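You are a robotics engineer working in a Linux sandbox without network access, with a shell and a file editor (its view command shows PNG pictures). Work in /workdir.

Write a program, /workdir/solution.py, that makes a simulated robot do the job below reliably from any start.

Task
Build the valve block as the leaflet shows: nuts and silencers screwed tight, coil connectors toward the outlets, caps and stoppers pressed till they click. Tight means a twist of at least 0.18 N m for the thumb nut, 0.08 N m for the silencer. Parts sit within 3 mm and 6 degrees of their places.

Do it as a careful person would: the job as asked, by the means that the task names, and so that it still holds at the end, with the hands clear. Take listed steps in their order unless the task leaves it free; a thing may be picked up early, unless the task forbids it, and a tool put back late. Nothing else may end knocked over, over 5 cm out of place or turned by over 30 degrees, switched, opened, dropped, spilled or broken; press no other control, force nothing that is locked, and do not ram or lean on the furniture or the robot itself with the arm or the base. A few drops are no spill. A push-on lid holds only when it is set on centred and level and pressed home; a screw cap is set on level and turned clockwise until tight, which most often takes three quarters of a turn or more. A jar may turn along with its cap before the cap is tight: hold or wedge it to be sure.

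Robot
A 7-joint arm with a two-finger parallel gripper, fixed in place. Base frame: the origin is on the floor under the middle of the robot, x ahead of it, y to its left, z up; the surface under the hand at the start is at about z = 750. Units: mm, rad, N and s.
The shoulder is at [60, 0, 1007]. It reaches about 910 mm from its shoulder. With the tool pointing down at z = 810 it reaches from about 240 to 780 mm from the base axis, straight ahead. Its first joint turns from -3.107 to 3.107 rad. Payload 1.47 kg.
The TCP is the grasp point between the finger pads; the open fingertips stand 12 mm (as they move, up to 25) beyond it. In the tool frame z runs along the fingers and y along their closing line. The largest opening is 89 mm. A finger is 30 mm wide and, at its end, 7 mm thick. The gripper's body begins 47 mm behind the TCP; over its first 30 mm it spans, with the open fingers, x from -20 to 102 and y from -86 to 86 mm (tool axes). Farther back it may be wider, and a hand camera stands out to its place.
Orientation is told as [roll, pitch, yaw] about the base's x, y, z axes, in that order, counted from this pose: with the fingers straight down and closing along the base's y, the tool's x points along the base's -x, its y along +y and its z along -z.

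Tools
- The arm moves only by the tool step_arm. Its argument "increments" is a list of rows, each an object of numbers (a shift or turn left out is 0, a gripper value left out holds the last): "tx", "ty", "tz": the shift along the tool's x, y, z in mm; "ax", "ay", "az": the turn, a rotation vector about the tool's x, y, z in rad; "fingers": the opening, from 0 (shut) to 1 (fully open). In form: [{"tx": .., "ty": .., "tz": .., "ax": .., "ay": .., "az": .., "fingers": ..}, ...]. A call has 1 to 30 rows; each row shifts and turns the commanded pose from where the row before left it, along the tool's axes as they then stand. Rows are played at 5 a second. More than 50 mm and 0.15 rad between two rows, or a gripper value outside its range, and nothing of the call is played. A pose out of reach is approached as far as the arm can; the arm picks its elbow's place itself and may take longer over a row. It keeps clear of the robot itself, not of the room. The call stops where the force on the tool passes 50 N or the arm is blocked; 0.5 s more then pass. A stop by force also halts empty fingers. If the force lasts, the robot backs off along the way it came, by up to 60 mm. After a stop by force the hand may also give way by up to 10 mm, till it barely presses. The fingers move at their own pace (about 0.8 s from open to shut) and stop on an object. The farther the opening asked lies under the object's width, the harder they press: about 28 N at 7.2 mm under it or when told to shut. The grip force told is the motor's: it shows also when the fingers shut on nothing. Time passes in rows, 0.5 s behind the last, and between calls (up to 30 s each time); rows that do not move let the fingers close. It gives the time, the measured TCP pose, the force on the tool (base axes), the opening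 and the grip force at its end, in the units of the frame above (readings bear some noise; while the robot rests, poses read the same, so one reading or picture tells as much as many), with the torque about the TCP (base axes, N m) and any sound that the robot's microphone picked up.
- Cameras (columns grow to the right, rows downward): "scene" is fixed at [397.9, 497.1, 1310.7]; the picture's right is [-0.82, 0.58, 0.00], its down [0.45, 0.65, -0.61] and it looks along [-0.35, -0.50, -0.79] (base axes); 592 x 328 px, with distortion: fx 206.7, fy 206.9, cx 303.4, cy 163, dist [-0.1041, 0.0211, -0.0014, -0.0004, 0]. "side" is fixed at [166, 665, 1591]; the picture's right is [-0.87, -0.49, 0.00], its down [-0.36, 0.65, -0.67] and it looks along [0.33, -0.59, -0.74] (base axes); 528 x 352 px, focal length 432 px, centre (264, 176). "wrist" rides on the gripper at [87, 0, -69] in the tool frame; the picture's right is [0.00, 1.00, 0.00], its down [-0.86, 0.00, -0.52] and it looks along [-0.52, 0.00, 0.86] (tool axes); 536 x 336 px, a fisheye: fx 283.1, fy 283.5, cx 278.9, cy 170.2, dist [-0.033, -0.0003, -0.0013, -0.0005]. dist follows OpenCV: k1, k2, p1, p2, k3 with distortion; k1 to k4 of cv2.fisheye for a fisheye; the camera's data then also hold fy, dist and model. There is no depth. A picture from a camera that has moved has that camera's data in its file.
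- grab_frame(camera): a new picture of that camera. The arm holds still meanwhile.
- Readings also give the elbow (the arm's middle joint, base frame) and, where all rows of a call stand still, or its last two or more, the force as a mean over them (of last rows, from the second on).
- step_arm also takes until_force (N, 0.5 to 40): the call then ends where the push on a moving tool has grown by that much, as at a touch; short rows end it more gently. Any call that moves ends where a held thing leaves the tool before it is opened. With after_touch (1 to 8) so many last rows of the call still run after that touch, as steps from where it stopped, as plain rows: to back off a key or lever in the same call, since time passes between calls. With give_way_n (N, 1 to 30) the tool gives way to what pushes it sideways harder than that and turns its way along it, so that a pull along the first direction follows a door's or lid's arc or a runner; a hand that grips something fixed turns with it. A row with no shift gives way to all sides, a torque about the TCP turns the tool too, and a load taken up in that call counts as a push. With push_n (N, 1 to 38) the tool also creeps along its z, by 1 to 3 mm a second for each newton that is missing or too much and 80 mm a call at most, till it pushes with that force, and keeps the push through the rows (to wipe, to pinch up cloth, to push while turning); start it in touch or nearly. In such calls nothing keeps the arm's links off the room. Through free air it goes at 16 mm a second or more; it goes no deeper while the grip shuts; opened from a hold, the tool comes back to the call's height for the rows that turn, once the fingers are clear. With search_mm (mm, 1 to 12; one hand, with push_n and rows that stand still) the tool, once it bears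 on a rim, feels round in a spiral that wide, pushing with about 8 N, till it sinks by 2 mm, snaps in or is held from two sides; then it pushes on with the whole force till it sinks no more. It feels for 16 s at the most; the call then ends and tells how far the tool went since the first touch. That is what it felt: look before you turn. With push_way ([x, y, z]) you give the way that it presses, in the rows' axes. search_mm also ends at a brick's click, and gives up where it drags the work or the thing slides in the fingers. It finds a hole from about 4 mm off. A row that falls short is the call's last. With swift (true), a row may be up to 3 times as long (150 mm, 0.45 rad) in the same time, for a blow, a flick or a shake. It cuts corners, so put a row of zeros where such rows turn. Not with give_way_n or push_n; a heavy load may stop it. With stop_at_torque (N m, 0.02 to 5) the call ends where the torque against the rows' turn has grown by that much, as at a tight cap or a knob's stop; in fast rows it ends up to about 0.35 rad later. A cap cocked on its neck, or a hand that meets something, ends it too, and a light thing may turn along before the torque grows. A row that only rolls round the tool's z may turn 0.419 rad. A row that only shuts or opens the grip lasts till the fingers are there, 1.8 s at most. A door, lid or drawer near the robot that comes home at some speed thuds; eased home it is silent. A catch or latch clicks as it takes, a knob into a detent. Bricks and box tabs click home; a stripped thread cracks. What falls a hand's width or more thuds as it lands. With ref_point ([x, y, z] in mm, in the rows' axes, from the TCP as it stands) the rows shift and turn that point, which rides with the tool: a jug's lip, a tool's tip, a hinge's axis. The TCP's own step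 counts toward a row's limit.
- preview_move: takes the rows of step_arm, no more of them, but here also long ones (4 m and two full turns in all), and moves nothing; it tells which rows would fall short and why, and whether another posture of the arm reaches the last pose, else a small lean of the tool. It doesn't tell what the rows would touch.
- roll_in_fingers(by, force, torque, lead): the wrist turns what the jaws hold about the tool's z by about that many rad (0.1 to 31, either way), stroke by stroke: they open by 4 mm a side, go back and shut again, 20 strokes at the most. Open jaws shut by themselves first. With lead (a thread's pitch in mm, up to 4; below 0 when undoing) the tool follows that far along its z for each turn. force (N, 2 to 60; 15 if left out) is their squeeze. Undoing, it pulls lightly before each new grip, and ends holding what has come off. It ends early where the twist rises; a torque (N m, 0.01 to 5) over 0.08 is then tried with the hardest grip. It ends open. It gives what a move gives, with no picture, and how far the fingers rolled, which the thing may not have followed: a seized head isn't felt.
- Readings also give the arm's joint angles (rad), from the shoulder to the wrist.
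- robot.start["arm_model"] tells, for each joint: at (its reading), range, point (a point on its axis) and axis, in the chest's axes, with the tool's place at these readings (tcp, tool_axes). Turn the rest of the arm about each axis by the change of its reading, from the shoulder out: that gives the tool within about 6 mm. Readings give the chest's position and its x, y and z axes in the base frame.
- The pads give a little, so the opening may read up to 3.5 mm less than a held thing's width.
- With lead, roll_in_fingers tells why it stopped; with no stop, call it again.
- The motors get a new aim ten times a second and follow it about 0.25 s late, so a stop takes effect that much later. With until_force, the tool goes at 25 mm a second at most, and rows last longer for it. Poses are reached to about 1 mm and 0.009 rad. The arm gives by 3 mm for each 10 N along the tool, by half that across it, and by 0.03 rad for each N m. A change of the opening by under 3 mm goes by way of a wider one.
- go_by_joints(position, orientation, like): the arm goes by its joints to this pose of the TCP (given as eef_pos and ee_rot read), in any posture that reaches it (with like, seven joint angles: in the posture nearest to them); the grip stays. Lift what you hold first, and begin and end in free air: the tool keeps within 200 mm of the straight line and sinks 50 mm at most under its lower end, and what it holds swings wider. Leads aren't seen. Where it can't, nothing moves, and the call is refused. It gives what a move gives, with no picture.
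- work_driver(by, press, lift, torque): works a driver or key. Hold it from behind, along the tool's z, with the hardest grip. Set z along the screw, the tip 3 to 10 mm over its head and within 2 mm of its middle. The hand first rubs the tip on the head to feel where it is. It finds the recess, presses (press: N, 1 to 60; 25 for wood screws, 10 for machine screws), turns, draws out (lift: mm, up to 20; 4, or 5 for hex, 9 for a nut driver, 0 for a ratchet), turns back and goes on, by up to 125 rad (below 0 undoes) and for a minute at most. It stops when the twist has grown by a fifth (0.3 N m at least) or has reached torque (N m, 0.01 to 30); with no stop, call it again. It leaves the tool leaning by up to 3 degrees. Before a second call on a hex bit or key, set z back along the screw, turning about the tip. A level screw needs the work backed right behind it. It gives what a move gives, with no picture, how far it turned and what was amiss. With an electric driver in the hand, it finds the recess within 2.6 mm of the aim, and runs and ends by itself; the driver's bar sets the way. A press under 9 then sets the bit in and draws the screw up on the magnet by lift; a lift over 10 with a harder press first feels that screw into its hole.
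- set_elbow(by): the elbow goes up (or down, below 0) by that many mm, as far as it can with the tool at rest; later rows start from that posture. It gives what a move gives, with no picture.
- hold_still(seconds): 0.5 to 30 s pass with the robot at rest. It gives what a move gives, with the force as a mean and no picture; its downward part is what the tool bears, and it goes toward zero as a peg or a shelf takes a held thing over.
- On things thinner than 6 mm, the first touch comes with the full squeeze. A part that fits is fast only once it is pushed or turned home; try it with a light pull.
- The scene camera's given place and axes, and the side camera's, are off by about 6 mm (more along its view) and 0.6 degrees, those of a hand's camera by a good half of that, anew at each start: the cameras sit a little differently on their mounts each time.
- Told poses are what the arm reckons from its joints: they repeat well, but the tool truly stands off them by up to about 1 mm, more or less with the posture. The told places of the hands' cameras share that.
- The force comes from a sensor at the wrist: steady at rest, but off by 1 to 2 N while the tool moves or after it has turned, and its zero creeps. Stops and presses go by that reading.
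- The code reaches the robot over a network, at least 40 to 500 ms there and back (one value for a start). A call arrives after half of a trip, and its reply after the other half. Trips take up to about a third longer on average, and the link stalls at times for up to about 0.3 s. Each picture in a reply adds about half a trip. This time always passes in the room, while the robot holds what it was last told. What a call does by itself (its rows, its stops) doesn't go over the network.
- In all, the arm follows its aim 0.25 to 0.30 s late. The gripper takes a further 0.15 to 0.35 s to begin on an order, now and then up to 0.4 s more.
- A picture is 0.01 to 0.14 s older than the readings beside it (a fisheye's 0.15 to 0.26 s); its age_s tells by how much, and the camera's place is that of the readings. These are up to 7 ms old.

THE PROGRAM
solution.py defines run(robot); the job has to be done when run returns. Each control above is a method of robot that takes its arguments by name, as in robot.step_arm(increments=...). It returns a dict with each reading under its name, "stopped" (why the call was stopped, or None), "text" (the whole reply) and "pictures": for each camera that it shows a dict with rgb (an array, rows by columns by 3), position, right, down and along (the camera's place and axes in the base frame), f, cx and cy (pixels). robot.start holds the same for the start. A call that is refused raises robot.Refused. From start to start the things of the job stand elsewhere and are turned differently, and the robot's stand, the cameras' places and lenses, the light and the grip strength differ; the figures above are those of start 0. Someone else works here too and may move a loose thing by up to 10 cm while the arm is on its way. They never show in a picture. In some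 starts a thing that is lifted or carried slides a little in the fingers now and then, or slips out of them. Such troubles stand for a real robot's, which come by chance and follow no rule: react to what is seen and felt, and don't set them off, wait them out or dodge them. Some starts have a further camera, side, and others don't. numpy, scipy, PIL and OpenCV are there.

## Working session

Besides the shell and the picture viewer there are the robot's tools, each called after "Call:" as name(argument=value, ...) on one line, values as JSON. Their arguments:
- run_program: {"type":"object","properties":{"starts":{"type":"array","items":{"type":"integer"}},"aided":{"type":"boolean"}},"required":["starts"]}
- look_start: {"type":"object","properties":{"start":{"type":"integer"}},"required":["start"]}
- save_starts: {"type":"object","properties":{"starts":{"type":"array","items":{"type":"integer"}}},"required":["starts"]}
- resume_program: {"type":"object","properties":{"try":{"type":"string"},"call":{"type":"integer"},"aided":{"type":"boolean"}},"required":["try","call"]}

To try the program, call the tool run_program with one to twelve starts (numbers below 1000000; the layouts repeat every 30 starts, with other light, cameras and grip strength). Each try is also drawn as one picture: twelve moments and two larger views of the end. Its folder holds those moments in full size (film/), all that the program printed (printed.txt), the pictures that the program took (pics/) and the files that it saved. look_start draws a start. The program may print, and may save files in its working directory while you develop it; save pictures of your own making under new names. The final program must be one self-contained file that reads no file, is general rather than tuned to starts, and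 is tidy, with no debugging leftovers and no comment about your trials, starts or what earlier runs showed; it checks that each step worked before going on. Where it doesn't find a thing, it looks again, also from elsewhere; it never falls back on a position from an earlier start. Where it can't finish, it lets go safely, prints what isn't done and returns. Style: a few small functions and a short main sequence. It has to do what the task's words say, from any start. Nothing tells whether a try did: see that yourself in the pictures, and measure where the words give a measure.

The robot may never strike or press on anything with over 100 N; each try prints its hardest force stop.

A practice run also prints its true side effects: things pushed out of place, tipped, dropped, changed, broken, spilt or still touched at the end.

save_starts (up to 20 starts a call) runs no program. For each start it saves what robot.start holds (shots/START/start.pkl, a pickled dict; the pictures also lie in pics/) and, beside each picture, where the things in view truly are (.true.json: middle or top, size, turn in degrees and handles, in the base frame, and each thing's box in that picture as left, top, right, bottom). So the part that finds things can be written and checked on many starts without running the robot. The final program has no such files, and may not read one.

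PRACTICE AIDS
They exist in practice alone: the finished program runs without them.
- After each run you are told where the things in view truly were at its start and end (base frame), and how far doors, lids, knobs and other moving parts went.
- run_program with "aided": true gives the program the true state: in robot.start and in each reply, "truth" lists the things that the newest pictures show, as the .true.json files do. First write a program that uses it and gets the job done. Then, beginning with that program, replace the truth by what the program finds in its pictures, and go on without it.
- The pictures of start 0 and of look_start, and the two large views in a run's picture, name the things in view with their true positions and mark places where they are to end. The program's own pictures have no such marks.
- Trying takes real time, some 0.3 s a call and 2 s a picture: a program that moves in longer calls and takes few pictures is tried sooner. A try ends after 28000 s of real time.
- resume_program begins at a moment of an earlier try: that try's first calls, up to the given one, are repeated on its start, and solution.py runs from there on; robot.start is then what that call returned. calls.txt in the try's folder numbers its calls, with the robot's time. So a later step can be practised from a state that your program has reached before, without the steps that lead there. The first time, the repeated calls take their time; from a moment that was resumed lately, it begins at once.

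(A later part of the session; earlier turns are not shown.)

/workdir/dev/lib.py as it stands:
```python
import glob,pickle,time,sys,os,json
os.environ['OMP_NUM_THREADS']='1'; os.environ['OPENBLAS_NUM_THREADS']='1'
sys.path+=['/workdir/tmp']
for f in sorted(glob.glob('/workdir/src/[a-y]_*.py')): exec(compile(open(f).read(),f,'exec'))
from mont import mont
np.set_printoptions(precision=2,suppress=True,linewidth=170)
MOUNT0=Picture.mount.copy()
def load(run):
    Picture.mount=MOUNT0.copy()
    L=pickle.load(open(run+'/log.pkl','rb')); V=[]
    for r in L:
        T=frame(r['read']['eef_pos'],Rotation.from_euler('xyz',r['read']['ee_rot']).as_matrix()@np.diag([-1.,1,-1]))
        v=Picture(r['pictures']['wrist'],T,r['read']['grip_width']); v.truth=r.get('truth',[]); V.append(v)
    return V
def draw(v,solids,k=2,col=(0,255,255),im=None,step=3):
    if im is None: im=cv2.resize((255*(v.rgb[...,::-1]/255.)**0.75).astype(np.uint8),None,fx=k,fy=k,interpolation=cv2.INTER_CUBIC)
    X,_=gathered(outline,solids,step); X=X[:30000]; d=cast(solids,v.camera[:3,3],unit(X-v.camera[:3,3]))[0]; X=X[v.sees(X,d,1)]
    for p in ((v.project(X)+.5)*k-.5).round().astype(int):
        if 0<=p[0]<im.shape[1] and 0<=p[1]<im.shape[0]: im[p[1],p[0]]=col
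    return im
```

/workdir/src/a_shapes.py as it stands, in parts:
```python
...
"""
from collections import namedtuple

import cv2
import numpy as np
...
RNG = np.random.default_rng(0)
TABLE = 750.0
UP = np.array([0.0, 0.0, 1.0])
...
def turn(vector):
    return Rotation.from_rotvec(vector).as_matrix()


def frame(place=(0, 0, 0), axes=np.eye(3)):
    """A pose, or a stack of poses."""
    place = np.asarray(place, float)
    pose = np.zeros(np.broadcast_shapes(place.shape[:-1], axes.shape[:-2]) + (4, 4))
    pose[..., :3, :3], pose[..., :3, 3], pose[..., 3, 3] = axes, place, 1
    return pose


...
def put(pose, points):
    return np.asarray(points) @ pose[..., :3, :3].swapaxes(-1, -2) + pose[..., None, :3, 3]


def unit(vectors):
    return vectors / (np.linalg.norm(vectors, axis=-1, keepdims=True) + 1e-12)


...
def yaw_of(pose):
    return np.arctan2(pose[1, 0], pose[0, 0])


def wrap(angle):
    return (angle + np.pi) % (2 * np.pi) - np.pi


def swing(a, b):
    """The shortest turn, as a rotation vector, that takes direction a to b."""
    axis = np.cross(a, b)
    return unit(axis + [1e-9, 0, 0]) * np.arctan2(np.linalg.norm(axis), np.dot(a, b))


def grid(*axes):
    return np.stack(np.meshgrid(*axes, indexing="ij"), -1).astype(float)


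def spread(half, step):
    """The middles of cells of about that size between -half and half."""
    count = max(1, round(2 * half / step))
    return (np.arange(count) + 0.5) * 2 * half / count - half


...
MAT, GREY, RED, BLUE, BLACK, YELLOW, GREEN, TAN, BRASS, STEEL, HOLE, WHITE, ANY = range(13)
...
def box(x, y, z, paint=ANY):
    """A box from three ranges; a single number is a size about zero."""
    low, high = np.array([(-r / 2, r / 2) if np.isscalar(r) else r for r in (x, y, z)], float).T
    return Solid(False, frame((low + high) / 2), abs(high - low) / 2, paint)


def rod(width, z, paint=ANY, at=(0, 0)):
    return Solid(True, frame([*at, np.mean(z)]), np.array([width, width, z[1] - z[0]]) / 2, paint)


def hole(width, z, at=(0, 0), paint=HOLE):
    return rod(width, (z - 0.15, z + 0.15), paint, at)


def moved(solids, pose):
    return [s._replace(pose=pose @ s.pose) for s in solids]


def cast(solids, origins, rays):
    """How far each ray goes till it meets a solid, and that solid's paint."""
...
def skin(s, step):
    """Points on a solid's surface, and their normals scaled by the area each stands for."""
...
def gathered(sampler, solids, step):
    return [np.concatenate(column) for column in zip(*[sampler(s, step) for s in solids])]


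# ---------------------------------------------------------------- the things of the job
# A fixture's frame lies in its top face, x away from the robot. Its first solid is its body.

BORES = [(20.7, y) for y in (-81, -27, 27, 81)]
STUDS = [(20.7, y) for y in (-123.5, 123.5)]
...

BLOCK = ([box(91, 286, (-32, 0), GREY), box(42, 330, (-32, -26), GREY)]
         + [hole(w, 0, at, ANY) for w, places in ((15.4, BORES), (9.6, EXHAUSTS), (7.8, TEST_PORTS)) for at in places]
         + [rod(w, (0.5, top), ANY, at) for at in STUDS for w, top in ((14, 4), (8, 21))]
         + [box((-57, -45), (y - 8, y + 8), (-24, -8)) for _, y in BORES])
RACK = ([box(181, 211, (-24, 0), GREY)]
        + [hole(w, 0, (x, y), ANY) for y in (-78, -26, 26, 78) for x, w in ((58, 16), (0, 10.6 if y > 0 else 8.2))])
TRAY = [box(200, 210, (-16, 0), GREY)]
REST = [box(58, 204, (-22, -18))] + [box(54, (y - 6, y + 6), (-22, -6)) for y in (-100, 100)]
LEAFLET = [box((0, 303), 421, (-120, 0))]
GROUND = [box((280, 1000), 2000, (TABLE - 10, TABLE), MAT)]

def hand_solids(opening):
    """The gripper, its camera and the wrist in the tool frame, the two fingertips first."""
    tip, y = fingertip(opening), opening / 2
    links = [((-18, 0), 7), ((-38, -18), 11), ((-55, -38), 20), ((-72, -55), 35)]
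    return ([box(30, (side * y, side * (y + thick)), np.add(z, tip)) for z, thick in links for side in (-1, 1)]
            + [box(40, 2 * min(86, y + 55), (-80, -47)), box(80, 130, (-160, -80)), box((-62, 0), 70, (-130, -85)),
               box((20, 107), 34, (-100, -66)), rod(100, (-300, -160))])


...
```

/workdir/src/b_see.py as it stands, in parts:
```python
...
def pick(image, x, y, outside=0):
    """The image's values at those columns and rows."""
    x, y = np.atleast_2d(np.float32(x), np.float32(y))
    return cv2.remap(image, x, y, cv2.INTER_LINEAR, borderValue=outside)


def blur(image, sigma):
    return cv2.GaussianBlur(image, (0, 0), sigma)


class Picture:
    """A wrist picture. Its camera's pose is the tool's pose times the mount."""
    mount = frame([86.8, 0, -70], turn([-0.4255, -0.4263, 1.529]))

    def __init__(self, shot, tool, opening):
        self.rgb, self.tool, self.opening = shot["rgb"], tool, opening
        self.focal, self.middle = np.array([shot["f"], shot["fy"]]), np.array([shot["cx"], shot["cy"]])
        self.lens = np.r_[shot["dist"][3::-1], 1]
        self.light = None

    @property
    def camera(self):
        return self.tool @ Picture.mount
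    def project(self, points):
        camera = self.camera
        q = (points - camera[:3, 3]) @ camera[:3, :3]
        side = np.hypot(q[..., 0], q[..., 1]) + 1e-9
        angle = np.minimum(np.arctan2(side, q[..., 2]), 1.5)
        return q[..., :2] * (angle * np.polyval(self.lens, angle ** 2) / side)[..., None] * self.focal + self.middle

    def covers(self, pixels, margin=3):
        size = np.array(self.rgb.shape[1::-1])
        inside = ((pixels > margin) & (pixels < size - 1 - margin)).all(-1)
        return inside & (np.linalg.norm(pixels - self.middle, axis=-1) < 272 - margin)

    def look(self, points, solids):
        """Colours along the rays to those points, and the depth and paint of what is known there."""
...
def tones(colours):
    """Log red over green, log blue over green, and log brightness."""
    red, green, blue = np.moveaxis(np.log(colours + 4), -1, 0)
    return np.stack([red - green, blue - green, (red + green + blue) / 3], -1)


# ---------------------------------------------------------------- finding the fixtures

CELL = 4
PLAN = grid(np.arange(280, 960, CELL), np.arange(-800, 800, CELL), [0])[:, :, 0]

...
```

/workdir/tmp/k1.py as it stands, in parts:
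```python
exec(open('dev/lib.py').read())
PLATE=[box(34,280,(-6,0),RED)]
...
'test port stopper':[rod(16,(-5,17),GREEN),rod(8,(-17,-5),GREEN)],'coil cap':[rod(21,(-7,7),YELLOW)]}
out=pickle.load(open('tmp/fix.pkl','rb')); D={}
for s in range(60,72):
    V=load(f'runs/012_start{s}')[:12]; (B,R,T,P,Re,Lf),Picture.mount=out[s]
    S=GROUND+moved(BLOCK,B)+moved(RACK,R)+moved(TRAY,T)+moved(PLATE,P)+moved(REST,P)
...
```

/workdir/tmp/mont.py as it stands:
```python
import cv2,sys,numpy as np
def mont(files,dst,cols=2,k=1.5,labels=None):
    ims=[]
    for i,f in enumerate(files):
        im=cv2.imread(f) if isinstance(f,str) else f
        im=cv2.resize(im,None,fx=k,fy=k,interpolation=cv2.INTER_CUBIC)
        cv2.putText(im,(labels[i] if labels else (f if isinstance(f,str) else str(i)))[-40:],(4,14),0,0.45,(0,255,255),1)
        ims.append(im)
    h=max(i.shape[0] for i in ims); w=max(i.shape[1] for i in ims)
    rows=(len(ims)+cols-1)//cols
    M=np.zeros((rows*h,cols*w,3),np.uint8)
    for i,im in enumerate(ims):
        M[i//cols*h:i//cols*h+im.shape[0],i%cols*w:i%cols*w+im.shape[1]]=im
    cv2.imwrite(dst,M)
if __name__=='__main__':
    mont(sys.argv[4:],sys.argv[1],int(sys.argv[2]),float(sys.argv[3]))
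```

View /workdir/tmp/a.png

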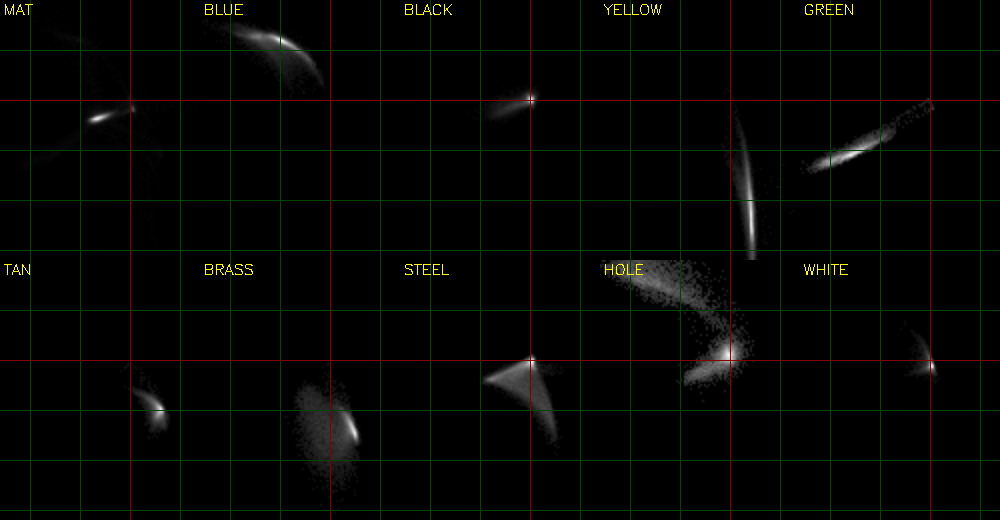

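```bash
cd /workdir; python3 - <<'E'
s=open('src/a_shapes.py').read()
s=s.replace('''BLOCK = ([box(91, 286, (-32, 0), GREY), box(42, 330, (-32, -26), GREY)]''','''BLOCK = (slab(91, 286, 32) + [box(42, 330, (-32, -26), STEEL)]''')
s=s.replace("[hole(w, 0, at, ANY) for w, places","[hole(w, 0, at, STEEL) for w, places").replace("(0.5, top), ANY, at)","(0.5, top), STEEL, at)")
s=s.replace("RACK = ([box(181, 211, (-24, 0), GREY)]","RACK = (slab(181, 211, 24)").replace("(x, y), ANY) for y","(x, y), STEEL) for y")
s=s.replace("TRAY = [box(200, 210, (-16, 0), GREY)]\n","")
s=s.replace("REST = [box(58, 204, (-22, -18))] + [box(54, (y - 6, y + 6), (-22, -6)) for y in (-100, 100)]","REST = [box(58, 204, (-22, -18), STEEL)] + [box(54, (y - 6, y + 6), (-22, -6), STEEL) for y in (-100, 100)]")
s=s.replace('''def moved(solids''','''def slab(x, y, height):
    """A grey block whose top is the plane z = 0; its flanks lie in shade."""
    return [box(x, y, (-height, -0.3), STEEL), box(x, y, (-0.3, 0), GREY)]


def moved(solids''')
s=s.replace(" Its first solid is its body.","")
s=s.replace('''

def hand_solids''','''
QUARTERS = Rotation.create_group("O").as_matrix()


class Kind:
    """A sort of part, upright about its middle.

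    stances: the ways it rests on a table, as (tilt vector, height of its middle, regrasps till upright).
    """

    def __init__(self, name, count, paint, solids, stances):
        self.name, self.count, self.paint, self.solids, self.stances = name, count, paint, solids, stances
        self.round = solids[0].round
        self.points = gathered(skin, solids, 3)[0]
        self.size = np.linalg.norm(self.points, axis=1).max()
        self.half = self.points[:, 2].max()


def round_stances(half, lying_tilt, lying_height):
    return [((0, 0, 0), half, 0), ((0, lying_tilt, 0), lying_height, 1), ((0, np.pi, 0), half, 2)]


def coil(name, paint):
    solids = [box(30, 30, 30, paint), box((-21, -15), 22, 20, WHITE), hole(13, 15), hole(13, -15)]
    solids += [box((-27, -21), (y - 0.6, y + 0.6), 6, BRASS) for y in (-6, 0, 6)]
    return Kind(name, 2, paint, solids, [((0, 0, 0), 15, 0), ((0, np.pi / 2, 0), 15, 1), ((np.pi / 2, 0, 0), 15, 2)])


CARTRIDGE = Kind("cartridge", 4, BRASS, [rod(12, (-12, 34), STEEL), rod(24, (-16, -12), BRASS),
                                         rod(14, (-34, -16), BRASS)], round_stances(34, 1.70, 10.4))
NUT = Kind("thumb nut", 2, BLACK, [rod(27.4, (-3, 8), BLACK), rod(16, (-8, -3), BLACK), hole(8, 8), hole(8, -8)],
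           round_stances(8, np.pi / 2, 13.7))
SILENCER = Kind("silencer", 2, TAN, [rod(18, (-5, 18.5), TAN), rod(19.4, (-12.5, -5), BRASS),
                                     rod(9.5, (-18.5, -12.5), BRASS)], round_stances(18.5, 1.59, 9.2))
STOPPER = Kind("stopper", 2, GREEN, [rod(16, (-5, 17), GREEN), rod(8, (-17, -5), GREEN)],
               round_stances(17, np.pi / 2, 8))
CAP = Kind("cap", 4, YELLOW, [rod(21, (-7, 7), YELLOW), hole(12, -7)], round_stances(7, 1.53, 10.4))
BLUE_COIL, BLACK_COIL = coil("blue coil", BLUE), coil("black coil", BLACK)
KINDS = [CARTRIDGE, NUT, SILENCER, STOPPER, BLUE_COIL, BLACK_COIL, CAP]
PLATE = [box(34, 280, (-6, 0), RED)] + [hole(w, 0, (0, y), ANY) for w, places in ((13, BORES), (8.6, STUDS))
                                        for _, y in places]


def hand_solids''')
s=s.replace("from collections import namedtuple\n","from collections import namedtuple\nfrom functools import cache\n")
open('src/a_shapes.py','w').write(s)
s=open('src/b_see.py').read()
s=s.replace("        self.light = None\n","")
s=s.replace('''turn([-0.4255, -0.4263, 1.529]))
''','''turn([-0.4255, -0.4263, 1.529]))
    grey = np.zeros(3)
''')
s=s.replace('''3], -1)


# ---------------------------------------------------------------- finding the fix''','''3], -1)


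# Each paint, relative to the fixtures' grey: a line of hues from ... to, its width, a range of brightness.
PAINTS = {
    MAT: ((-0.37, -0.20), (-0.24, -0.15), 0.01, (-1.3, 0.2)),
    GREY: ((0.0, 0.0), (0.0, 0.01), 0.01, (-0.35, 0.6)),
    RED: ((0.8, -0.14), (1.4, -0.14), 0.05, (-2.5, 0.3)),
    BLUE: ((-0.8, 0.66), (-0.35, 0.52), 0.05, (-2.0, 0.3)),
    BLACK: ((0.0, 0.0), (-0.08, -0.04), 0.01, (-4.0, -0.55)),
    YELLOW: ((0.18, -0.9), (0.24, -1.6), 0.02, (-1.2, 0.3)),
    GREEN: ((-0.6, -0.43), (-1.05, -0.65), 0.02, (-1.5, 0.2)),
    TAN: ((0.25, -0.42), (0.32, -0.58), 0.02, (-1.3, 0.2)),
    BRASS: ((0.19, -0.58), (0.14, -0.85), 0.05, (-1.8, 0.4)),
    STEEL: ((0.0, 0.0), (-0.16, -0.12), 0.04, (-4.0, 1.0)),
    HOLE: ((0.0, 0.0), (0.0, 0.01), 9.0, (-5.0, -1.45)),
    WHITE: ((0.0, -0.03), (0.0, -0.09), 0.01, (-0.5, 0.7)),
    ANY: ((0.0, 0.0), (0.0, 0.01), 9.0, (-9.0, 9.0)),
}


def unlike(tone, paint):
    """How far tones are from a paint."""
    start, end, width, (dark, bright) = PAINTS[paint]
    line, hue = np.float32(end) - np.float32(start), tone[..., :2] - np.float32(start)
    hue = hue - np.clip(hue @ line / (line @ line), 0, 1)[..., None] * line
    off_hue = np.maximum(np.hypot(hue[..., 0], hue[..., 1]) - width, 0)
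    return np.hypot(off_hue, 0.4 * (tone[..., 2] - np.clip(tone[..., 2], dark, bright)))


def evidence(colours, known):
    """A function that tells, from -1 to 1, where a paint explains the colours better than the known paints."""
    tone = tones(colours) - np.float32(Picture.grey)
    rival = np.full(known.shape, 0.35, np.float32)
    for paint in np.unique(known):
        near = cv2.dilate(np.uint8(known == paint), np.ones((3, 3))) > 0
        rival[near] = np.minimum(rival[near], unlike(tone[near], paint))

    @cache
    def for_paint(paint):
        miss = unlike(tone, paint)
        return (rival - miss) / (rival + miss + 0.1)
    return for_paint


# ---------------------------------------------------------------- finding the fix''')
open('src/b_see.py','w').write(s)
E
cat > src/c_parts.py <<'E'


# ---------------------------------------------------------------- finding the parts

class Relief:
    """The height of the solids' tops over a patch of the table."""

    def __init__(self, solids, middle, reach, cell):
        self.cell, self.corner = cell, np.asarray(middle)[:2] - reach
        count = np.broadcast_to(np.ceil(2 * np.asarray(reach) / cell).astype(int) + 1, 2)
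        self.heights = np.full(count, TABLE, np.float32)
        for s in solids:
            box_reach = (abs(s.pose[:3, :3]) @ s.half)[:2]
            low, high = (np.clip((s.pose[:2, 3] + k * box_reach - self.corner) / cell + 1 + k, 0, count).astype(int)
                         for k in (-1, 1))
            if s.paint != MAT and (high > low).all():
                cells = grid(range(low[0], high[0]), range(low[1], high[1]), [0])[:, :, 0] * cell
                window = self.heights[low[0]:high[0], low[1]:high[1]]
                np.maximum(window, 1200 - cast([s], cells + [*self.corner, 1200], -UP)[0], out=window)
        self.widened = {}

    def under(self, points, margin=0):
        """The greatest height within the margin of each point; the least, if the margin is below 0."""
        if margin not in self.widened:
            size = 2 * round(abs(margin) / self.cell) + 1
            disc = cv2.getStructuringElement(cv2.MORPH_ELLIPSE, (size, size))
            self.widened[margin] = (cv2.dilate if margin > 0 else cv2.erode)(self.heights, disc)
        row, column = (np.clip((points[..., i] - self.corner[i]) / self.cell + 0.5, 0, self.heights.shape[i] - 1)
                       .astype(np.int32) for i in (0, 1))
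        return self.widened[margin][row, column]


Model = namedtuple("Model", "points normals paints tangents ways shown")


@cache
def model(kind, step):
    """Surface points then edge points of a part, and which of them show from each way of looking."""
    faces, normals = gathered(skin, kind.solids, step)
    paints = np.concatenate([np.full(len(skin(s, step)[0]), s.paint) for s in kind.solids])
    edges, tangents = gathered(outline, kind.solids, step)
    rise = spread(np.pi / 2, 0.06) if kind.round else np.arcsin(spread(1, 0.005))
    about = np.arange(len(rise)) * (0 if kind.round else 2.39996)
    ways = np.stack([np.cos(rise) * np.cos(about), np.cos(rise) * np.sin(about), np.sin(rise)], 1)
    starts = np.concatenate([faces + 0.05 * unit(normals), edges * (1 + 0.3 / np.abs(edges).max(1, keepdims=True))])
    shown = cast(kind.solids, starts + 0.05 * ways[:, None], ways[:, None])[0] > 1000
    shown[:, :len(faces)] |= ((ways @ unit(normals).T < 0.15) & shown[:, :len(faces)].any(0)) & (not kind.round)
    keep = shown.any(0)
    face = keep[:len(faces)]
    return Model(np.float32(np.concatenate([faces, edges])[keep].T), np.float32(normals[face].T), paints[face],
                 np.float32(tangents[keep[len(faces):]].T), ways.T, np.float32(shown[:, keep]))


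class Glimpse:
    """A square cut from a picture around a place, to judge poses of a part there."""

    def __init__(self, picture, place, reach, solids):
        camera = picture.camera
        way = place - camera[:3, 3]
        camera = frame(camera[:3, 3], turn(swing(camera[:3, 2], unit(way))) @ camera[:3, :3])
        self.inverse, self.focal = np.linalg.inv(camera), float(np.clip(1.3 * np.linalg.norm(way), 250, 330))
        self.scale = self.focal / np.linalg.norm(way)
        self.half = int(reach * self.scale)
        span = np.arange(-self.half, self.half + 1) / self.focal
        rays = grid(span, span, [1])[:, :, 0].swapaxes(0, 1)
        colours, depth, known = picture.look(put(camera, rays), solids)
        self.depth = np.float32(depth / np.linalg.norm(rays, axis=-1))
        self.evidence, self.edges, self.maps = evidence(blur(colours, 0.6), known), self.edge_map(colours), {}

    @staticmethod
    def edge_map(colours):
        """Edge strength, near 1 on any clear edge, times the cosine and sine of twice its direction."""
        dx, dy = (cv2.Sobel(blur(colours, 0.7), -1, k, 1 - k) / 8 for k in (1, 0))
        double = np.stack([(dx * dx - dy * dy).sum(-1), (2 * dx * dy).sum(-1)], -1)
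        strength = np.linalg.norm(double, axis=-1)
        return double / (cv2.dilate(strength, np.ones((3, 3))) + 25)[..., None]

    def judge(self, kind, step, poses):
        """For each pose: the evidence for it, and the most that it could have had."""
        m = model(kind, step)
        if (kind, step) not in self.maps:
            sigma, paints = 0.25 * step * self.scale, np.unique(m.paints)
            self.maps[kind, step] = (np.vstack([blur(self.evidence(p), sigma) for p in paints]),
                                     np.float32(np.searchsorted(paints, m.paints) * len(self.depth)),
                                     blur(self.edges, sigma))
        atlas, offsets, edges = self.maps[kind, step]
        local = np.float32(self.inverse @ poses)
        axes, place = local[:, :3, :3], local[:, :3, 3:]
        if kind.round:
            side = unit(np.cross(place[..., 0], axes[..., 2]))
            axes = np.stack([np.cross(side, axes[..., 2]), side, axes[..., 2]], -1)
        eye, count = -unit((axes * place).sum(1)), len(offsets)
        q = axes @ m.points + place
        x, y = (q[:, i] * (self.focal / q[:, 2]) + self.half for i in (0, 1))
        shown = m.shown[(eye @ m.ways).argmax(1)] * np.clip(pick(self.depth, x, y) - q[:, 2] + 3, 0, 1)
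        area = np.maximum(eye @ m.normals, 0) * shown[:, :count]
        tx, ty = (axes[:, i] @ m.tangents for i in (0, 1))
        length = np.sqrt(tx * tx + ty * ty) + np.float32(1e-6)
        edge = pick(edges, x[:, count:], y[:, count:])
        edge = (edge[..., 0] * (ty * ty - tx * tx) - edge[..., 1] * 2 * tx * ty) / length
        score = (area * pick(atlas, x[:, :count], y[:, :count] + offsets)).sum(1)
        score += EDGE_WORTH * (shown[:, count:] * (edge - 0.1 * length)).sum(1)
        return np.stack([score, area.sum(1) + 0.4 * EDGE_WORTH * (shown[:, count:] * length).sum(1)])


EDGE_WORTH = 5.0
COARSE, FINE = 5.0, 2.5


def nudged(poses, steps, size):
    """Poses shifted by steps[..., :3] and turned about their middles by steps[..., 3:] / size."""
    turns = turn(steps[..., 3:].reshape(-1, 3) / size).reshape(steps.shape[:-1] + (3, 3))
    return frame(poses[..., :3, 3] + steps[..., :3], turns @ poses[..., :3, :3])


def climb(judge, poses, size, strides, free=np.ones(6), tries=24):
    """Improves each pose by random search with shrinking strides; the best comes first."""
    for stride in strides:
        steps = RNG.normal(size=(len(poses), tries // 2, 6)) * stride * free
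        steps = np.concatenate([steps, -steps], 1)
        scores = judge(nudged(poses[:, None], steps, size).reshape(-1, 4, 4)).reshape(-1, tries)
        best = np.take_along_axis(steps, np.argsort(-scores)[:, :tries // 4, None], 1)
        poses = nudged(poses, np.average(best, 1, np.arange(tries // 4, 0, -1)), size)
    scores = judge(poses)
    return poses[np.argsort(-scores)], scores.max()


def distinct(kind, poses, scores, count):
    """The best poses that differ from each other."""
    marks, chosen = put(poses, [[0, 0, 15], [0, 0, -15]] if kind.round else [[-15, 0, 0], [15, 0, 0]]), []
    marks = marks.reshape(-1, 6)
    if not kind.round:
        marks = np.c_[marks, 10 * abs(poses[:, :3, 2])]
    while len(chosen) < count and scores.max() > -np.inf:
        chosen.append(scores.argmax())
        scores = np.where(np.linalg.norm(marks - marks[chosen[-1]], axis=1) < 9, -np.inf, scores)
    return poses[chosen]


Part = namedtuple("Part", "kind pose stance score quality")


class Finder:
    """Fits parts to the pictures that show a place."""

    def __init__(self, pictures, place, solids, reach=62, solid_ground=True):
        useful = [p for p in pictures if p.covers(p.project(place), 8)]
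        useful.sort(key=lambda p: np.linalg.norm(p.camera[:3, 3] - place) + 400 * hidden(p, place, solids))
        self.place, self.glimpses = place, [Glimpse(p, place, reach, solids) for p in useful[:5]]
        self.ground = Relief(solids if solid_ground else [], place, 80, 1.5)

    def judge(self, kind, step):
        def scores(poses):
            points = put(poses, model(kind, COARSE).points.T[::4])
            sunk = np.clip(self.ground.under(points, -3) - points[..., 2] - 1.5, 0, 3).mean(1)
            seen = sum(g.judge(kind, step, poses)[0] for g in self.glimpses) / max(len(self.glimpses), 1)
            return seen - 30 * kind.size * sunk
        return scores

    def rate(self, kind, pose):
        """Per picture: the evidence for the pose, and the most that it could have had."""
        return np.array([g.judge(kind, FINE, pose[None])[:, 0] for g in self.glimpses]).reshape(-1, 2)

    def guess(self, kind, count=900):
        """The likeliest rough poses, out of random ones at rest and askew, and the best one's score."""
        anchor = next(s for s in kind.solids if s.paint == kind.paint).pose[:3, 3]
        stances = RNG.choice(len(kind.stances), count, p=(0.4, 0.4, 0.2))
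        axes = turn(np.outer(RNG.uniform(-np.pi, np.pi, count), UP)) @ turn([kind.stances[i][0] for i in stances])
        axes[count // 2:] = Rotation.random(count - count // 2, RNG).as_matrix()
        places = self.place - axes @ anchor + RNG.normal(size=(count, 3)) * 4
        resting = self.ground.under(self.place) + np.array([kind.stances[i][1] for i in stances])
        places[:count // 2, 2] = resting[:count // 2]
        poses, judge = frame(places, axes), self.judge(kind, COARSE)
        return climb(judge, distinct(kind, poses, judge(poses), 6), 0.7 * kind.size, (4, 3, 2.5, 2, 1.5, 1), tries=16)

    def settle(self, kind, poses):
        """The part, from rough poses; it is taken to rest flat unless the pictures say otherwise."""
        size, coarse, fine = 0.7 * kind.size, self.judge(kind, COARSE), self.judge(kind, FINE)
        poses = np.concatenate([poses, poses[0] @ frame(axes=QUARTERS)])
        poses, _ = climb(fine, distinct(kind, poses, coarse(poses), 3), size, (1.5, 1.2, 1, 0.8), tries=16)
        poses, askew = climb(fine, poses[:1], size, np.geomspace(1, 0.25, 7))
        stance, flat = nearest_stance(kind, poses[0])
        flat, score = climb(fine, flat[None], size, np.geomspace(1, 0.2, 6), np.array([1, 1, 1, 0, 0, 1]), 16)
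        if score < askew - 0.03 * abs(askew):
            flat, stance, score = poses, None, askew
        rates = self.rate(kind, flat[0]).sum(0)
        return Part(kind, flat[0], stance, score, rates[0] / (rates[1] + 200))


def hidden(picture, place, solids):
    """The share of a small ball around the place that the picture cannot show."""
    points = (place + 9 * np.r_[np.eye(3), -np.eye(3)[:2]])[None]
    return 1 - picture.sees(points, picture.look(points, solids)[1], 5).mean()


def nearest_stance(kind, pose):
    """The way of resting on a table that is nearest to a pose, and the pose turned into it."""
    up, options = pose[2, :3], []
    for index, (tilt, _, _) in enumerate(kind.stances):
        rest_up = turn(tilt)[2]
        if kind.round:
            options.append((index, np.r_[unit(up[:2]) * np.hypot(*rest_up[:2]), rest_up[2]]))
        else:
            options += [(index, rest_up), (index, rest_up * [1, -1, -1])]
    index, rest_up = max(options, key=lambda option: option[1] @ up)
    axes = pose[:3, :3] @ turn(swing(rest_up, up))
    return index, frame(pose[:3, 3], axes if kind.round or axes[2, 2] > -0.5 else axes * [1, -1, -1])


def seeds(pictures, solids, middle, reach):
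    """Places where the pictures agree on the paint of some part that is not yet known, likeliest first."""
    relief = Relief(solids, middle, np.add(reach, 10), CELL)
    cells = grid(*[c + spread(r, CELL) for c, r in zip(middle[:2], np.broadcast_to(reach, 2))], [0])[:, :, 0]
    floor = np.minimum(relief.under(cells), TABLE + 45)
    paints, found = sorted({kind.paint for kind in KINDS}), []
    for lift in (10, 22):
        points, votes, voters = cells + (floor + lift)[..., None] * UP, dict.fromkeys(paints, 0), 0.7
        for picture in pictures:
            colours, depth, known = picture.look(points, solids)
            sees, tell = picture.sees(points, depth) & (known != ANY), evidence(colours, known)
            voters = voters + sees
            votes = {paint: votes[paint] + sees * tell(paint) for paint in paints}
        for paint in paints:
            share = blur(np.float32(votes[paint] / voters), 1.5 if paint in (BLUE, BLACK) else 0.7)
            peaks = (share > 0.12) & (share == cv2.dilate(share, np.ones((7, 7))))
            found += [(vote, paint, place) for vote, place in zip(share[peaks], points[peaks])]
    return sorted(found, key=lambda seed: -seed[0])


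RIVALS = [(CARTRIDGE, SILENCER, CAP), (NUT, BLACK_COIL), (STOPPER,), (BLUE_COIL,)]


def solids_of(parts):
    return [s for part in parts for s in moved(part.kind.solids, part.pose)]


def discover(pictures, solids, middle, reach):
    """The parts in an area that are not among the known solids."""
    parts, tried = [], []
    for vote, paint, place in seeds(pictures, solids, middle, reach):
        kinds = next(group for group in RIVALS if paint in [kind.paint for kind in group])
        if any(np.linalg.norm(put(p.pose, p.kind.points) - place, axis=1).min() < 9 for p in parts if p.kind in kinds):
            continue
        if any(group is kinds and np.linalg.norm(place[:2] - other[:2]) < 14 for group, other in tried):
            continue
        tried.append((kinds, place))
        finder = Finder(pictures, place, solids + solids_of(parts))
        guesses = [(kind, *finder.guess(kind)) for kind in kinds]
        best = max(score for _, _, score in guesses)
        fits = [finder.settle(kind, poses) for kind, poses, score in guesses if score > max(0.75 * best, 25)]
        part = max(fits, key=lambda p: p.score, default=None)
        log('seed', round(vote, 2), paint, place, [(k.name, int(s)) for k, _, s in guesses], [(p.kind.name, int(p.score), round(p.quality, 2)) for p in fits])  #DEV
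        if part and part.quality > 0.22:
            parts.append(part)
    return parts
E
cat >> dev/lib.py <<'E'
VERB=False
def log(*a):
    if VERB: print(*a)
NAME={'valve cartridge':'cartridge','solenoid coil':'coil','coil cap':'cap','test port stopper':'stopper','thumb nut':'thumb nut','silencer':'silencer'}
def compare(parts,truth):
    out=[]
    for t in truth:
        if t['name'] not in NAME: continue
        c=np.array(t['centre']); P=[p for p in parts if NAME[t['name']] in p.kind.name]
        cen=lambda p: p.pose[:3,3]-(6*p.pose[:3,0] if not p.kind.round else 0)
        p=min(P,key=lambda p:np.linalg.norm(cen(p)-c),default=None)
        if p is None or np.linalg.norm(cen(p)-c)>15: out.append((t,None,None,None)); continue
        tilt=np.degrees(np.arccos(np.clip(p.pose[2,2],-1,1))); dt=tilt-t['tilt']
        if not p.kind.round: dt=min(dt,180-tilt-t['tilt'],key=abs)
        dy=np.degrees(wrap(yaw_of(p.pose)-np.radians(t['yaw']+90))) if not p.kind.round and t['tilt']<2 else 0
        out.append((t,p,cen(p)-c,(dt,dy)))
    return out
E
cat > tmp/p1.py <<'E'
exec(open('dev/lib.py').read())
out=pickle.load(open('tmp/fix.pkl','rb')); VERB=len(sys.argv)==2
for s in map(int,sys.argv[1:]):
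    V=load(f'runs/012_start{s}')[:12]; (B,R,T,P,Re,Lf),Picture.mount=out[s]; t0=time.process_time()
    S=GROUND+moved(BLOCK,B)+moved(RACK,R)+moved(slab(200,210,16),T)+moved(PLATE,P)+moved(REST,P)+moved(LEAFLET,Lf)
    X=put(B,grid(spread(35,10),spread(130,10),[0])[:,:,0]); Picture.grey=np.median(np.concatenate([tones(c)[k==GREY] for c,d,k in [v.look(X,S) for v in V]]),0)
    parts=discover(V,S,B[:3,3]+[25,0,0],(260,540))
    print(s,[sum(p.kind is k for p in parts) for k in KINDS],round(time.process_time()-t0,1))
    for t,p,d,a in compare(parts,V[0].truth):
        if p is None: print('  MISSED',t['name'],t['centre'],t['tilt'])
        elif VERB or np.linalg.norm(d)>2 or max(map(abs,a))>3: print('  ',p.kind.name,t['centre'],t['tilt'],'err',d,np.array(a),'st',p.stance,round(p.quality,2))
E
time python3 tmp/p1.py 61
```

```text
seed 0.69 5 [ 552.07 -278.34  776.1 ] [('cartridge', 174), ('silencer', 133), ('cap', 471)] [('cap', 524, np.float32(0.75))]
seed 0.69 5 [608.07 -34.34 760.  ] [('cartridge', 126), ('silencer', 83), ('cap', 469)] [('cap', 531, np.float32(0.79))]
seed 0.67 7 [728.07 113.66 772.  ] [('cartridge', 88), ('silencer', 464), ('cap', 52)] [('silencer', 519, np.float32(0.61))]
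seed 0.64 6 [428.07 149.66 772.  ] [('stopper', 338)] [('stopper', 409, np.float32(0.67))]
seed 0.64 8 [552.07 461.66 772.  ] [('cartridge', 423), ('silencer', 121), ('cap', 37)] [('cartridge', 523, np.float32(0.46))]
seed 0.63 8 [628.07 489.66 772.  ] [('cartridge', 439), ('silencer', 126), ('cap', 37)] [('cartridge', 543, np.float32(0.47))]
seed 0.63 5 [ 464.07 -278.34  760.  ] [('cartridge', 138), ('silencer', 131), ('cap', 430)] [('cap', 502, np.float32(0.75))]
seed 0.62 3 [ 592.07 -430.34  772.  ] [('blue coil', 1105)] [('blue coil', 1273, np.float32(0.57))]
seed 0.62 3 [ 720.07 -274.34  760.  ] [('blue coil', 1228)] [('blue coil', 1413, np.float32(0.61))]
seed 0.62 8 [708.07 237.66 772.  ] [('cartridge', 532), ('silencer', 86), ('cap', 79)] [('cartridge', 604, np.float32(0.49))]
seed 0.61 5 [ 428.07 -206.34  760.  ] [('cartridge', 168), ('silencer', 196), ('cap', 382)] [('cap', 433, np.float32(0.76))]
seed 0.57 6 [348.07 173.66 772.  ] [('stopper', 328)] [('stopper', 407, np.float32(0.53))]
seed 0.55 8 [420.07  53.66 760.  ] [('cartridge', 63), ('silencer', 326), ('cap', 37)] [('silencer', 367, np.float32(0.52))]
seed 0.52 4 [ 484.07 -454.34  772.  ] [('thumb nut', 444), ('black coil', 791)] [('black coil', 850, np.float32(0.35))]
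seed 0.51 8 [428.07 229.66 760.  ] [('cartridge', 354), ('silencer', 101), ('cap', 52)] [('cartridge', 421, np.float32(0.51))]
seed 0.47 4 [620.07 277.66 784.25] [('thumb nut', 594), ('black coil', -42)] [('thumb nut', 743, np.float32(0.72))]
seed 0.43 4 [536.07 309.66 784.25] [('thumb nut', 469), ('black coil', -2)] [('thumb nut', 582, np.float32(0.7))]
seed 0.32 4 [ 584.07 -158.34  760.  ] [('thumb nut', 261), ('black coil', 500)] [('black coil', 623, np.float32(0.34))]
61 [4, 2, 2, 2, 2, 2, 4] 7.8
   cartridge [713.0, 239.0, 784.0] 0 err [ 0.27 -0.03  0.8 ] [0. 0.] st 0 0.49
   black coil [585.0, -163.0, 778.0] 27 err [-2.39 -0.63  0.95] [3.31 0.  ] st None 0.34
   cartridge [551.0, 469.0, 784.0] 0 err [-0.46 -0.39  0.9 ] [0. 0.] st 0 0.46
   blue coil [722.0, -283.0, 765.0] 0 err [-0.06 -1.04 -0.36] [ 0.   -0.14] st 0 0.61
   cartridge [628.0, 497.0, 784.0] 0 err [ 0.77 -0.02  0.96] [2.47 0.  ] st None 0.47
   black coil [489.0, -449.0, 765.0] 0 err [ 0.13 -0.41  1.07] [0.   0.33] st 0 0.35
   cartridge [431.0, 230.0, 784.0] 0 err [-0.27  0.05  0.64] [0. 0.] st 0 0.51
   blue coil [584.0, -436.0, 765.0] 0 err [-0.35 -1.33 -0.05] [0.   0.19] st 0 0.57
   cap [459.0, -281.0, 757.0] 0 err [ 0.07 -0.15 -0.1 ] [0. 0.] st 0 0.75
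   cap [550.0, -279.0, 773.0] 0 err [-0.5  -0.93 -0.61] [0. 0.] st 0 0.75
   cap [605.0, -32.0, 757.0] 0 err [ 0.7  -0.41 -0.1 ] [0. 0.] st 0 0.79
   cap [427.0, -207.0, 757.0] 0 err [-0.29 -0.38 -0.43] [0. 0.] st 0 0.76
   thumb nut [536.0, 312.0, 782.0] 0 err [ 0.04 -0.15 -0.32] [0. 0.] st 0 0.7
   silencer [730.0, 114.0, 768.0] 0 err [ 0.25  0.   -0.55] [0. 0.] st 0 0.61
   stopper [429.0, 147.0, 767.0] 0 err [-0.58 -0.13 -0.87] [0. 0.] st 0 0.67
real	0m8.558s
user	0m8.141s
sys	0m0.268s
```

```bash
cd /workdir; (python3 tmp/p1.py 60 62 63 64 65 66 > tmp/o1.txt 2>&1 & python3 tmp/p1.py 67 68 69 70 71 > tmp/o2.txt 2>&1; wait); cat tmp/o1.txt tmp/o2.txt
```

```text
60 [4, 2, 2, 2, 2, 2, 4] 6.7
62 [4, 2, 2, 2, 2, 2, 4] 9.6
   cartridge [557.0, 213.0, 774.0] 56 err [0.29 0.85 1.81] [-3.04  0.  ] st None 0.47
   cap [757.0, -352.0, 757.0] 0 err [ 0.17 -0.23 -0.08] [6.38 0.  ] st None 0.8
63 [3, 2, 2, 2, 2, 2, 4] 5.8
  MISSED valve cartridge [553.0, 164.0, 774.0] 56
   cap [630.0, -172.0, 760.0] 85 err [-0.72  0.21  0.95] [9.26 0.  ] st None 0.66
64 [4, 2, 2, 2, 2, 2, 4] 7.8
   silencer [627.0, -29.0, 768.0] 0 err [-0.31  0.38  0.65] [3.15 0.  ] st None 0.6
   stopper [713.0, -9.0, 767.0] 0 err [-0.48  1.14  0.27] [3.65 0.  ] st None 0.64
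65 [4, 2, 2, 2, 2, 2, 4] 6.0
   stopper [376.0, 246.0, 767.0] 0 err [-1.32  1.49 -0.24] [0. 0.] st 0 0.48
66 [4, 2, 2, 2, 2, 2, 4] 9.0
   silencer [653.0, 166.0, 768.0] 0 err [-0.65 -0.07  0.72] [6.04 0.  ] st None 0.55
67 [4, 2, 2, 2, 2, 2, 4] 8.7
   cartridge [756.0, 248.0, 784.0] 0 err [ 1.38 -1.47  1.21] [0. 0.] st 0 0.45
   blue coil [744.0, -151.0, 771.0] 90 err [ 1.05 -1.65  0.98] [0. 0.] st 1 0.56
   cap [740.0, -351.0, 773.0] 0 err [ 0.39 -2.01  0.47] [0. 0.] st 0 0.75
68 [4, 2, 2, 2, 2, 2, 4] 5.6
   cartridge [413.0, 367.0, 784.0] 0 err [ 2.9  -1.96  3.95] [4.44 0.  ] st None 0.34
   cartridge [415.0, 200.0, 784.0] 0 err [-1.3   1.42 -0.82] [2.8 0. ] st None 0.37
   silencer [736.0, 129.0, 768.0] 0 err [-0.03 -0.38  0.81] [5.45 0.  ] st None 0.64
69 [4, 2, 2, 2, 2, 2, 4] 6.4
   silencer [687.0, 229.0, 768.0] 0 err [-0.02  1.14  0.32] [4.8 0. ] st None 0.67
70 [4, 2, 2, 2, 2, 2, 4] 5.9
   cartridge [393.0, 236.0, 784.0] 0 err [ 1.83 -1.1   3.12] [3.51 0.  ] st None 0.39
   cap [663.0, -430.0, 757.0] 180 err [ 0.41 -0.42  0.63] [-7.48  0.  ] st None 0.75
71 [4, 2, 2, 2, 2, 2, 4] 5.7
   stopper [779.0, 323.0, 767.0] 0 err [ 0.67  1.25 -0.19] [4. 0.] st None 0.65
```

```bash
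cd /workdir; python3 tmp/p1.py 63 | grep -E "^seed" | tail -4; cat > tmp/p2.py <<'E'
exec(open('dev/lib.py').read())
out=pickle.load(open('tmp/fix.pkl','rb')); s=63
V=load(f'runs/012_start{s}')[:12]; (B,R,T,P,Re,Lf),Picture.mount=out[s]
S=GROUND+moved(BLOCK,B)+moved(RACK,R)+moved(slab(200,210,16),T)+moved(PLATE,P)+moved(REST,P)+moved(LEAFLET,Lf)
X=put(B,grid(spread(35,10),spread(130,10),[0])[:,:,0]); Picture.grey=np.median(np.concatenate([tones(c)[k==GREY] for c,d,k in [v.look(X,S) for v in V]]),0)
print([(round(v,2),p,x) for v,p,x in seeds(V,S,np.array([553,164,0]),50)])
ims=[]
for v in V:
    u=v.project(np.array([553,164,774.])).astype(int)
    if v.covers(u,40): ims.append(draw(v,S,3)[3*u[1]-110:3*u[1]+110,3*u[0]-110:3*u[0]+110])
mont(ims,'tmp/a.png',6,1)
E
python3 tmp/p2.py
```

```text
seed 0.51 4 [ 493.12 -118.53  772.  ] [('thumb nut', 481), ('black coil', 790)] [('black coil', 1007, np.float32(0.45))]
seed 0.48 4 [613.12 253.47 784.02] [('thumb nut', 584), ('black coil', -38)] [('thumb nut', 769, np.float32(0.75))]
seed 0.43 8 [489.12 149.47 772.  ] [('cartridge', 453), ('silencer', 112), ('cap', 62)] [('cartridge', 526, np.float32(0.46))]
seed 0.29 4 [621.12 337.47 784.02] [('thumb nut', 398), ('black coil', -140)] [('thumb nut', 520, np.float32(0.62))]
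[(np.float32(0.6), 8, array([553., 180., 772.])), (np.float32(0.58), 6, array([601., 172., 772.])), (np.float32(0.56), 8, array([553., 188., 760.])), (np.float32(0.44), 6, array([601., 168., 760.])), (np.float32(0.35), 7, array([553., 184., 760.])), (np.float32(0.32), 7, array([553., 180., 772.])), (np.float32(0.13), 5, array([553., 180., 772.]))]
```

View /workdir/tmp/a.png

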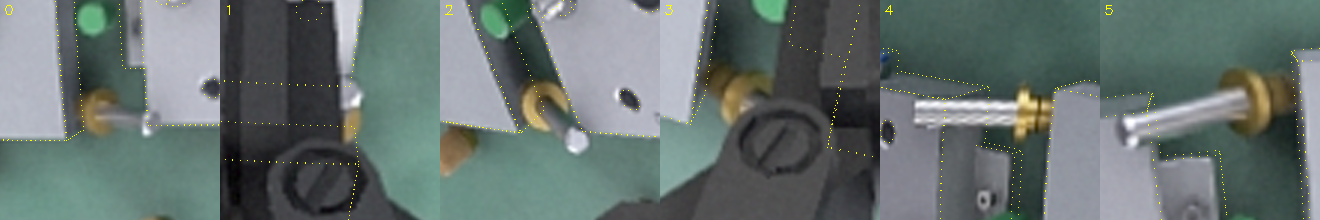

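```bash
cd /workdir; python3 tmp/p1.py 63 | grep -E "^seed" | grep -E "\[ *55[0-9]\."; cat >> tmp/p2.py <<'E'
f=Finder(V,np.array([553,180,772.]),S)
for n in (900,900,900,3000,3000):
    t0=time.process_time(); P,sc=f.guess(CARTRIDGE,n); p=f.settle(CARTRIDGE,P); print(n,sc,p.score,p.quality,p.pose[:3,3],p.pose[:3,2],time.process_time()-t0)
E
python3 tmp/p2.py | tail -5
```

```text
seed 0.58 8 [553.12 185.47 760.  ] [('cartridge', 76), ('silencer', 60), ('cap', 4)] [('cartridge', 106, np.float32(0.09)), ('silencer', 93, np.float32(0.13))]
900 366.84661865234375 433.17535400390625 0.43348587 [552.45 162.84 775.9 ] [ 0.02 -0.8   0.6 ] 0.16454030799999997
900 370.5636901855469 433.6495666503906 0.4338591 [552.45 162.89 775.84] [ 0.02 -0.8   0.6 ] 0.12856707300000003
900 374.63897705078125 433.43218994140625 0.43351185 [552.51 162.94 775.96] [ 0.02 -0.8   0.6 ] 0.1277209560000001
3000 371.40301513671875 433.42767333984375 0.43360642 [552.37 162.9  775.92] [ 0.02 -0.8   0.6 ] 0.24696273400000002
3000 368.308837890625 432.9503479003906 0.43311948 [552.35 162.97 775.85] [ 0.02 -0.81  0.59] 0.20827912599999987
```

```bash
cd /workdir; python3 - <<'E'
s=open('src/c_parts.py').read()
s=s.replace('''    def guess(self, kind, count=900):''','''    def guess(self, kind, count=1600):''')
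s=s.replace('''        anchor = next(s for s in kind.solids if s.paint == kind.paint).pose[:3, 3]
''','''        middles = [s.pose[:3, 3] for s in kind.solids if s.paint in (kind.paint, BRASS) and s.round == kind.round]
''')
s=s.replace('''self.place - axes @ anchor + RNG''','''self.place - (axes @ RNG.choice(middles, count)[..., None])[..., 0] + RNG''')
s=s.replace("judge(poses), 6), 0.7","judge(poses), 8), 0.7")
s=s.replace('''        flat, score = climb(fine, flat[None], size, np.geomspace(1, 0.2, 6), np.array([1, 1, 1, 0, 0, 1]), 16)
        if score < askew - 0.03 * abs(askew):
''','''        floor = self.ground.under(flat[:3, 3])
        resting = abs(floor + kind.stances[stance][1] - flat[2, 3]) < 4
        flat[2, 3] = floor + kind.stances[stance][1] if resting else flat[2, 3]
        flat, score = climb(fine, flat[None], size, np.geomspace(1, 0.2, 6), np.array([1, 1, not resting, 0, 0, 1]), 16)
        points = put(poses[0], kind.points)
        propped = not resting or (self.ground.under(points, 3) > np.maximum(points[:, 2] - 1.5, floor + 1)).any()
        if score < askew - (0.06 if propped else 0.25) * abs(askew):
''')
s=s.replace("np.linalg.norm(place[:2] - other[:2]) < 14","np.linalg.norm(place - other) < 11")
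open('src/c_parts.py','w').write(s)
E
cat > tmp/l3.py <<'E'
exec(open('dev/lib.py').read())
out=pickle.load(open('tmp/fix.pkl','rb')); ims=[]
for s in (60,61,63,64,67,68,69,70):
    V=load(f'runs/012_start{s}')[:12]; (B,R,T,P,Re,Lf),Picture.mount=out[s]
    X=put(Lf,grid(np.arange(90,0,-.6),np.arange(10,-210,-.6),[0])[:,:,0])
    ims.append(V[11].look(X,[])[0][...,::-1].astype(np.uint8).copy())
mont(ims,'tmp/a.png',4,1)
E
python3 tmp/l3.py
```

```text
(no output)
```

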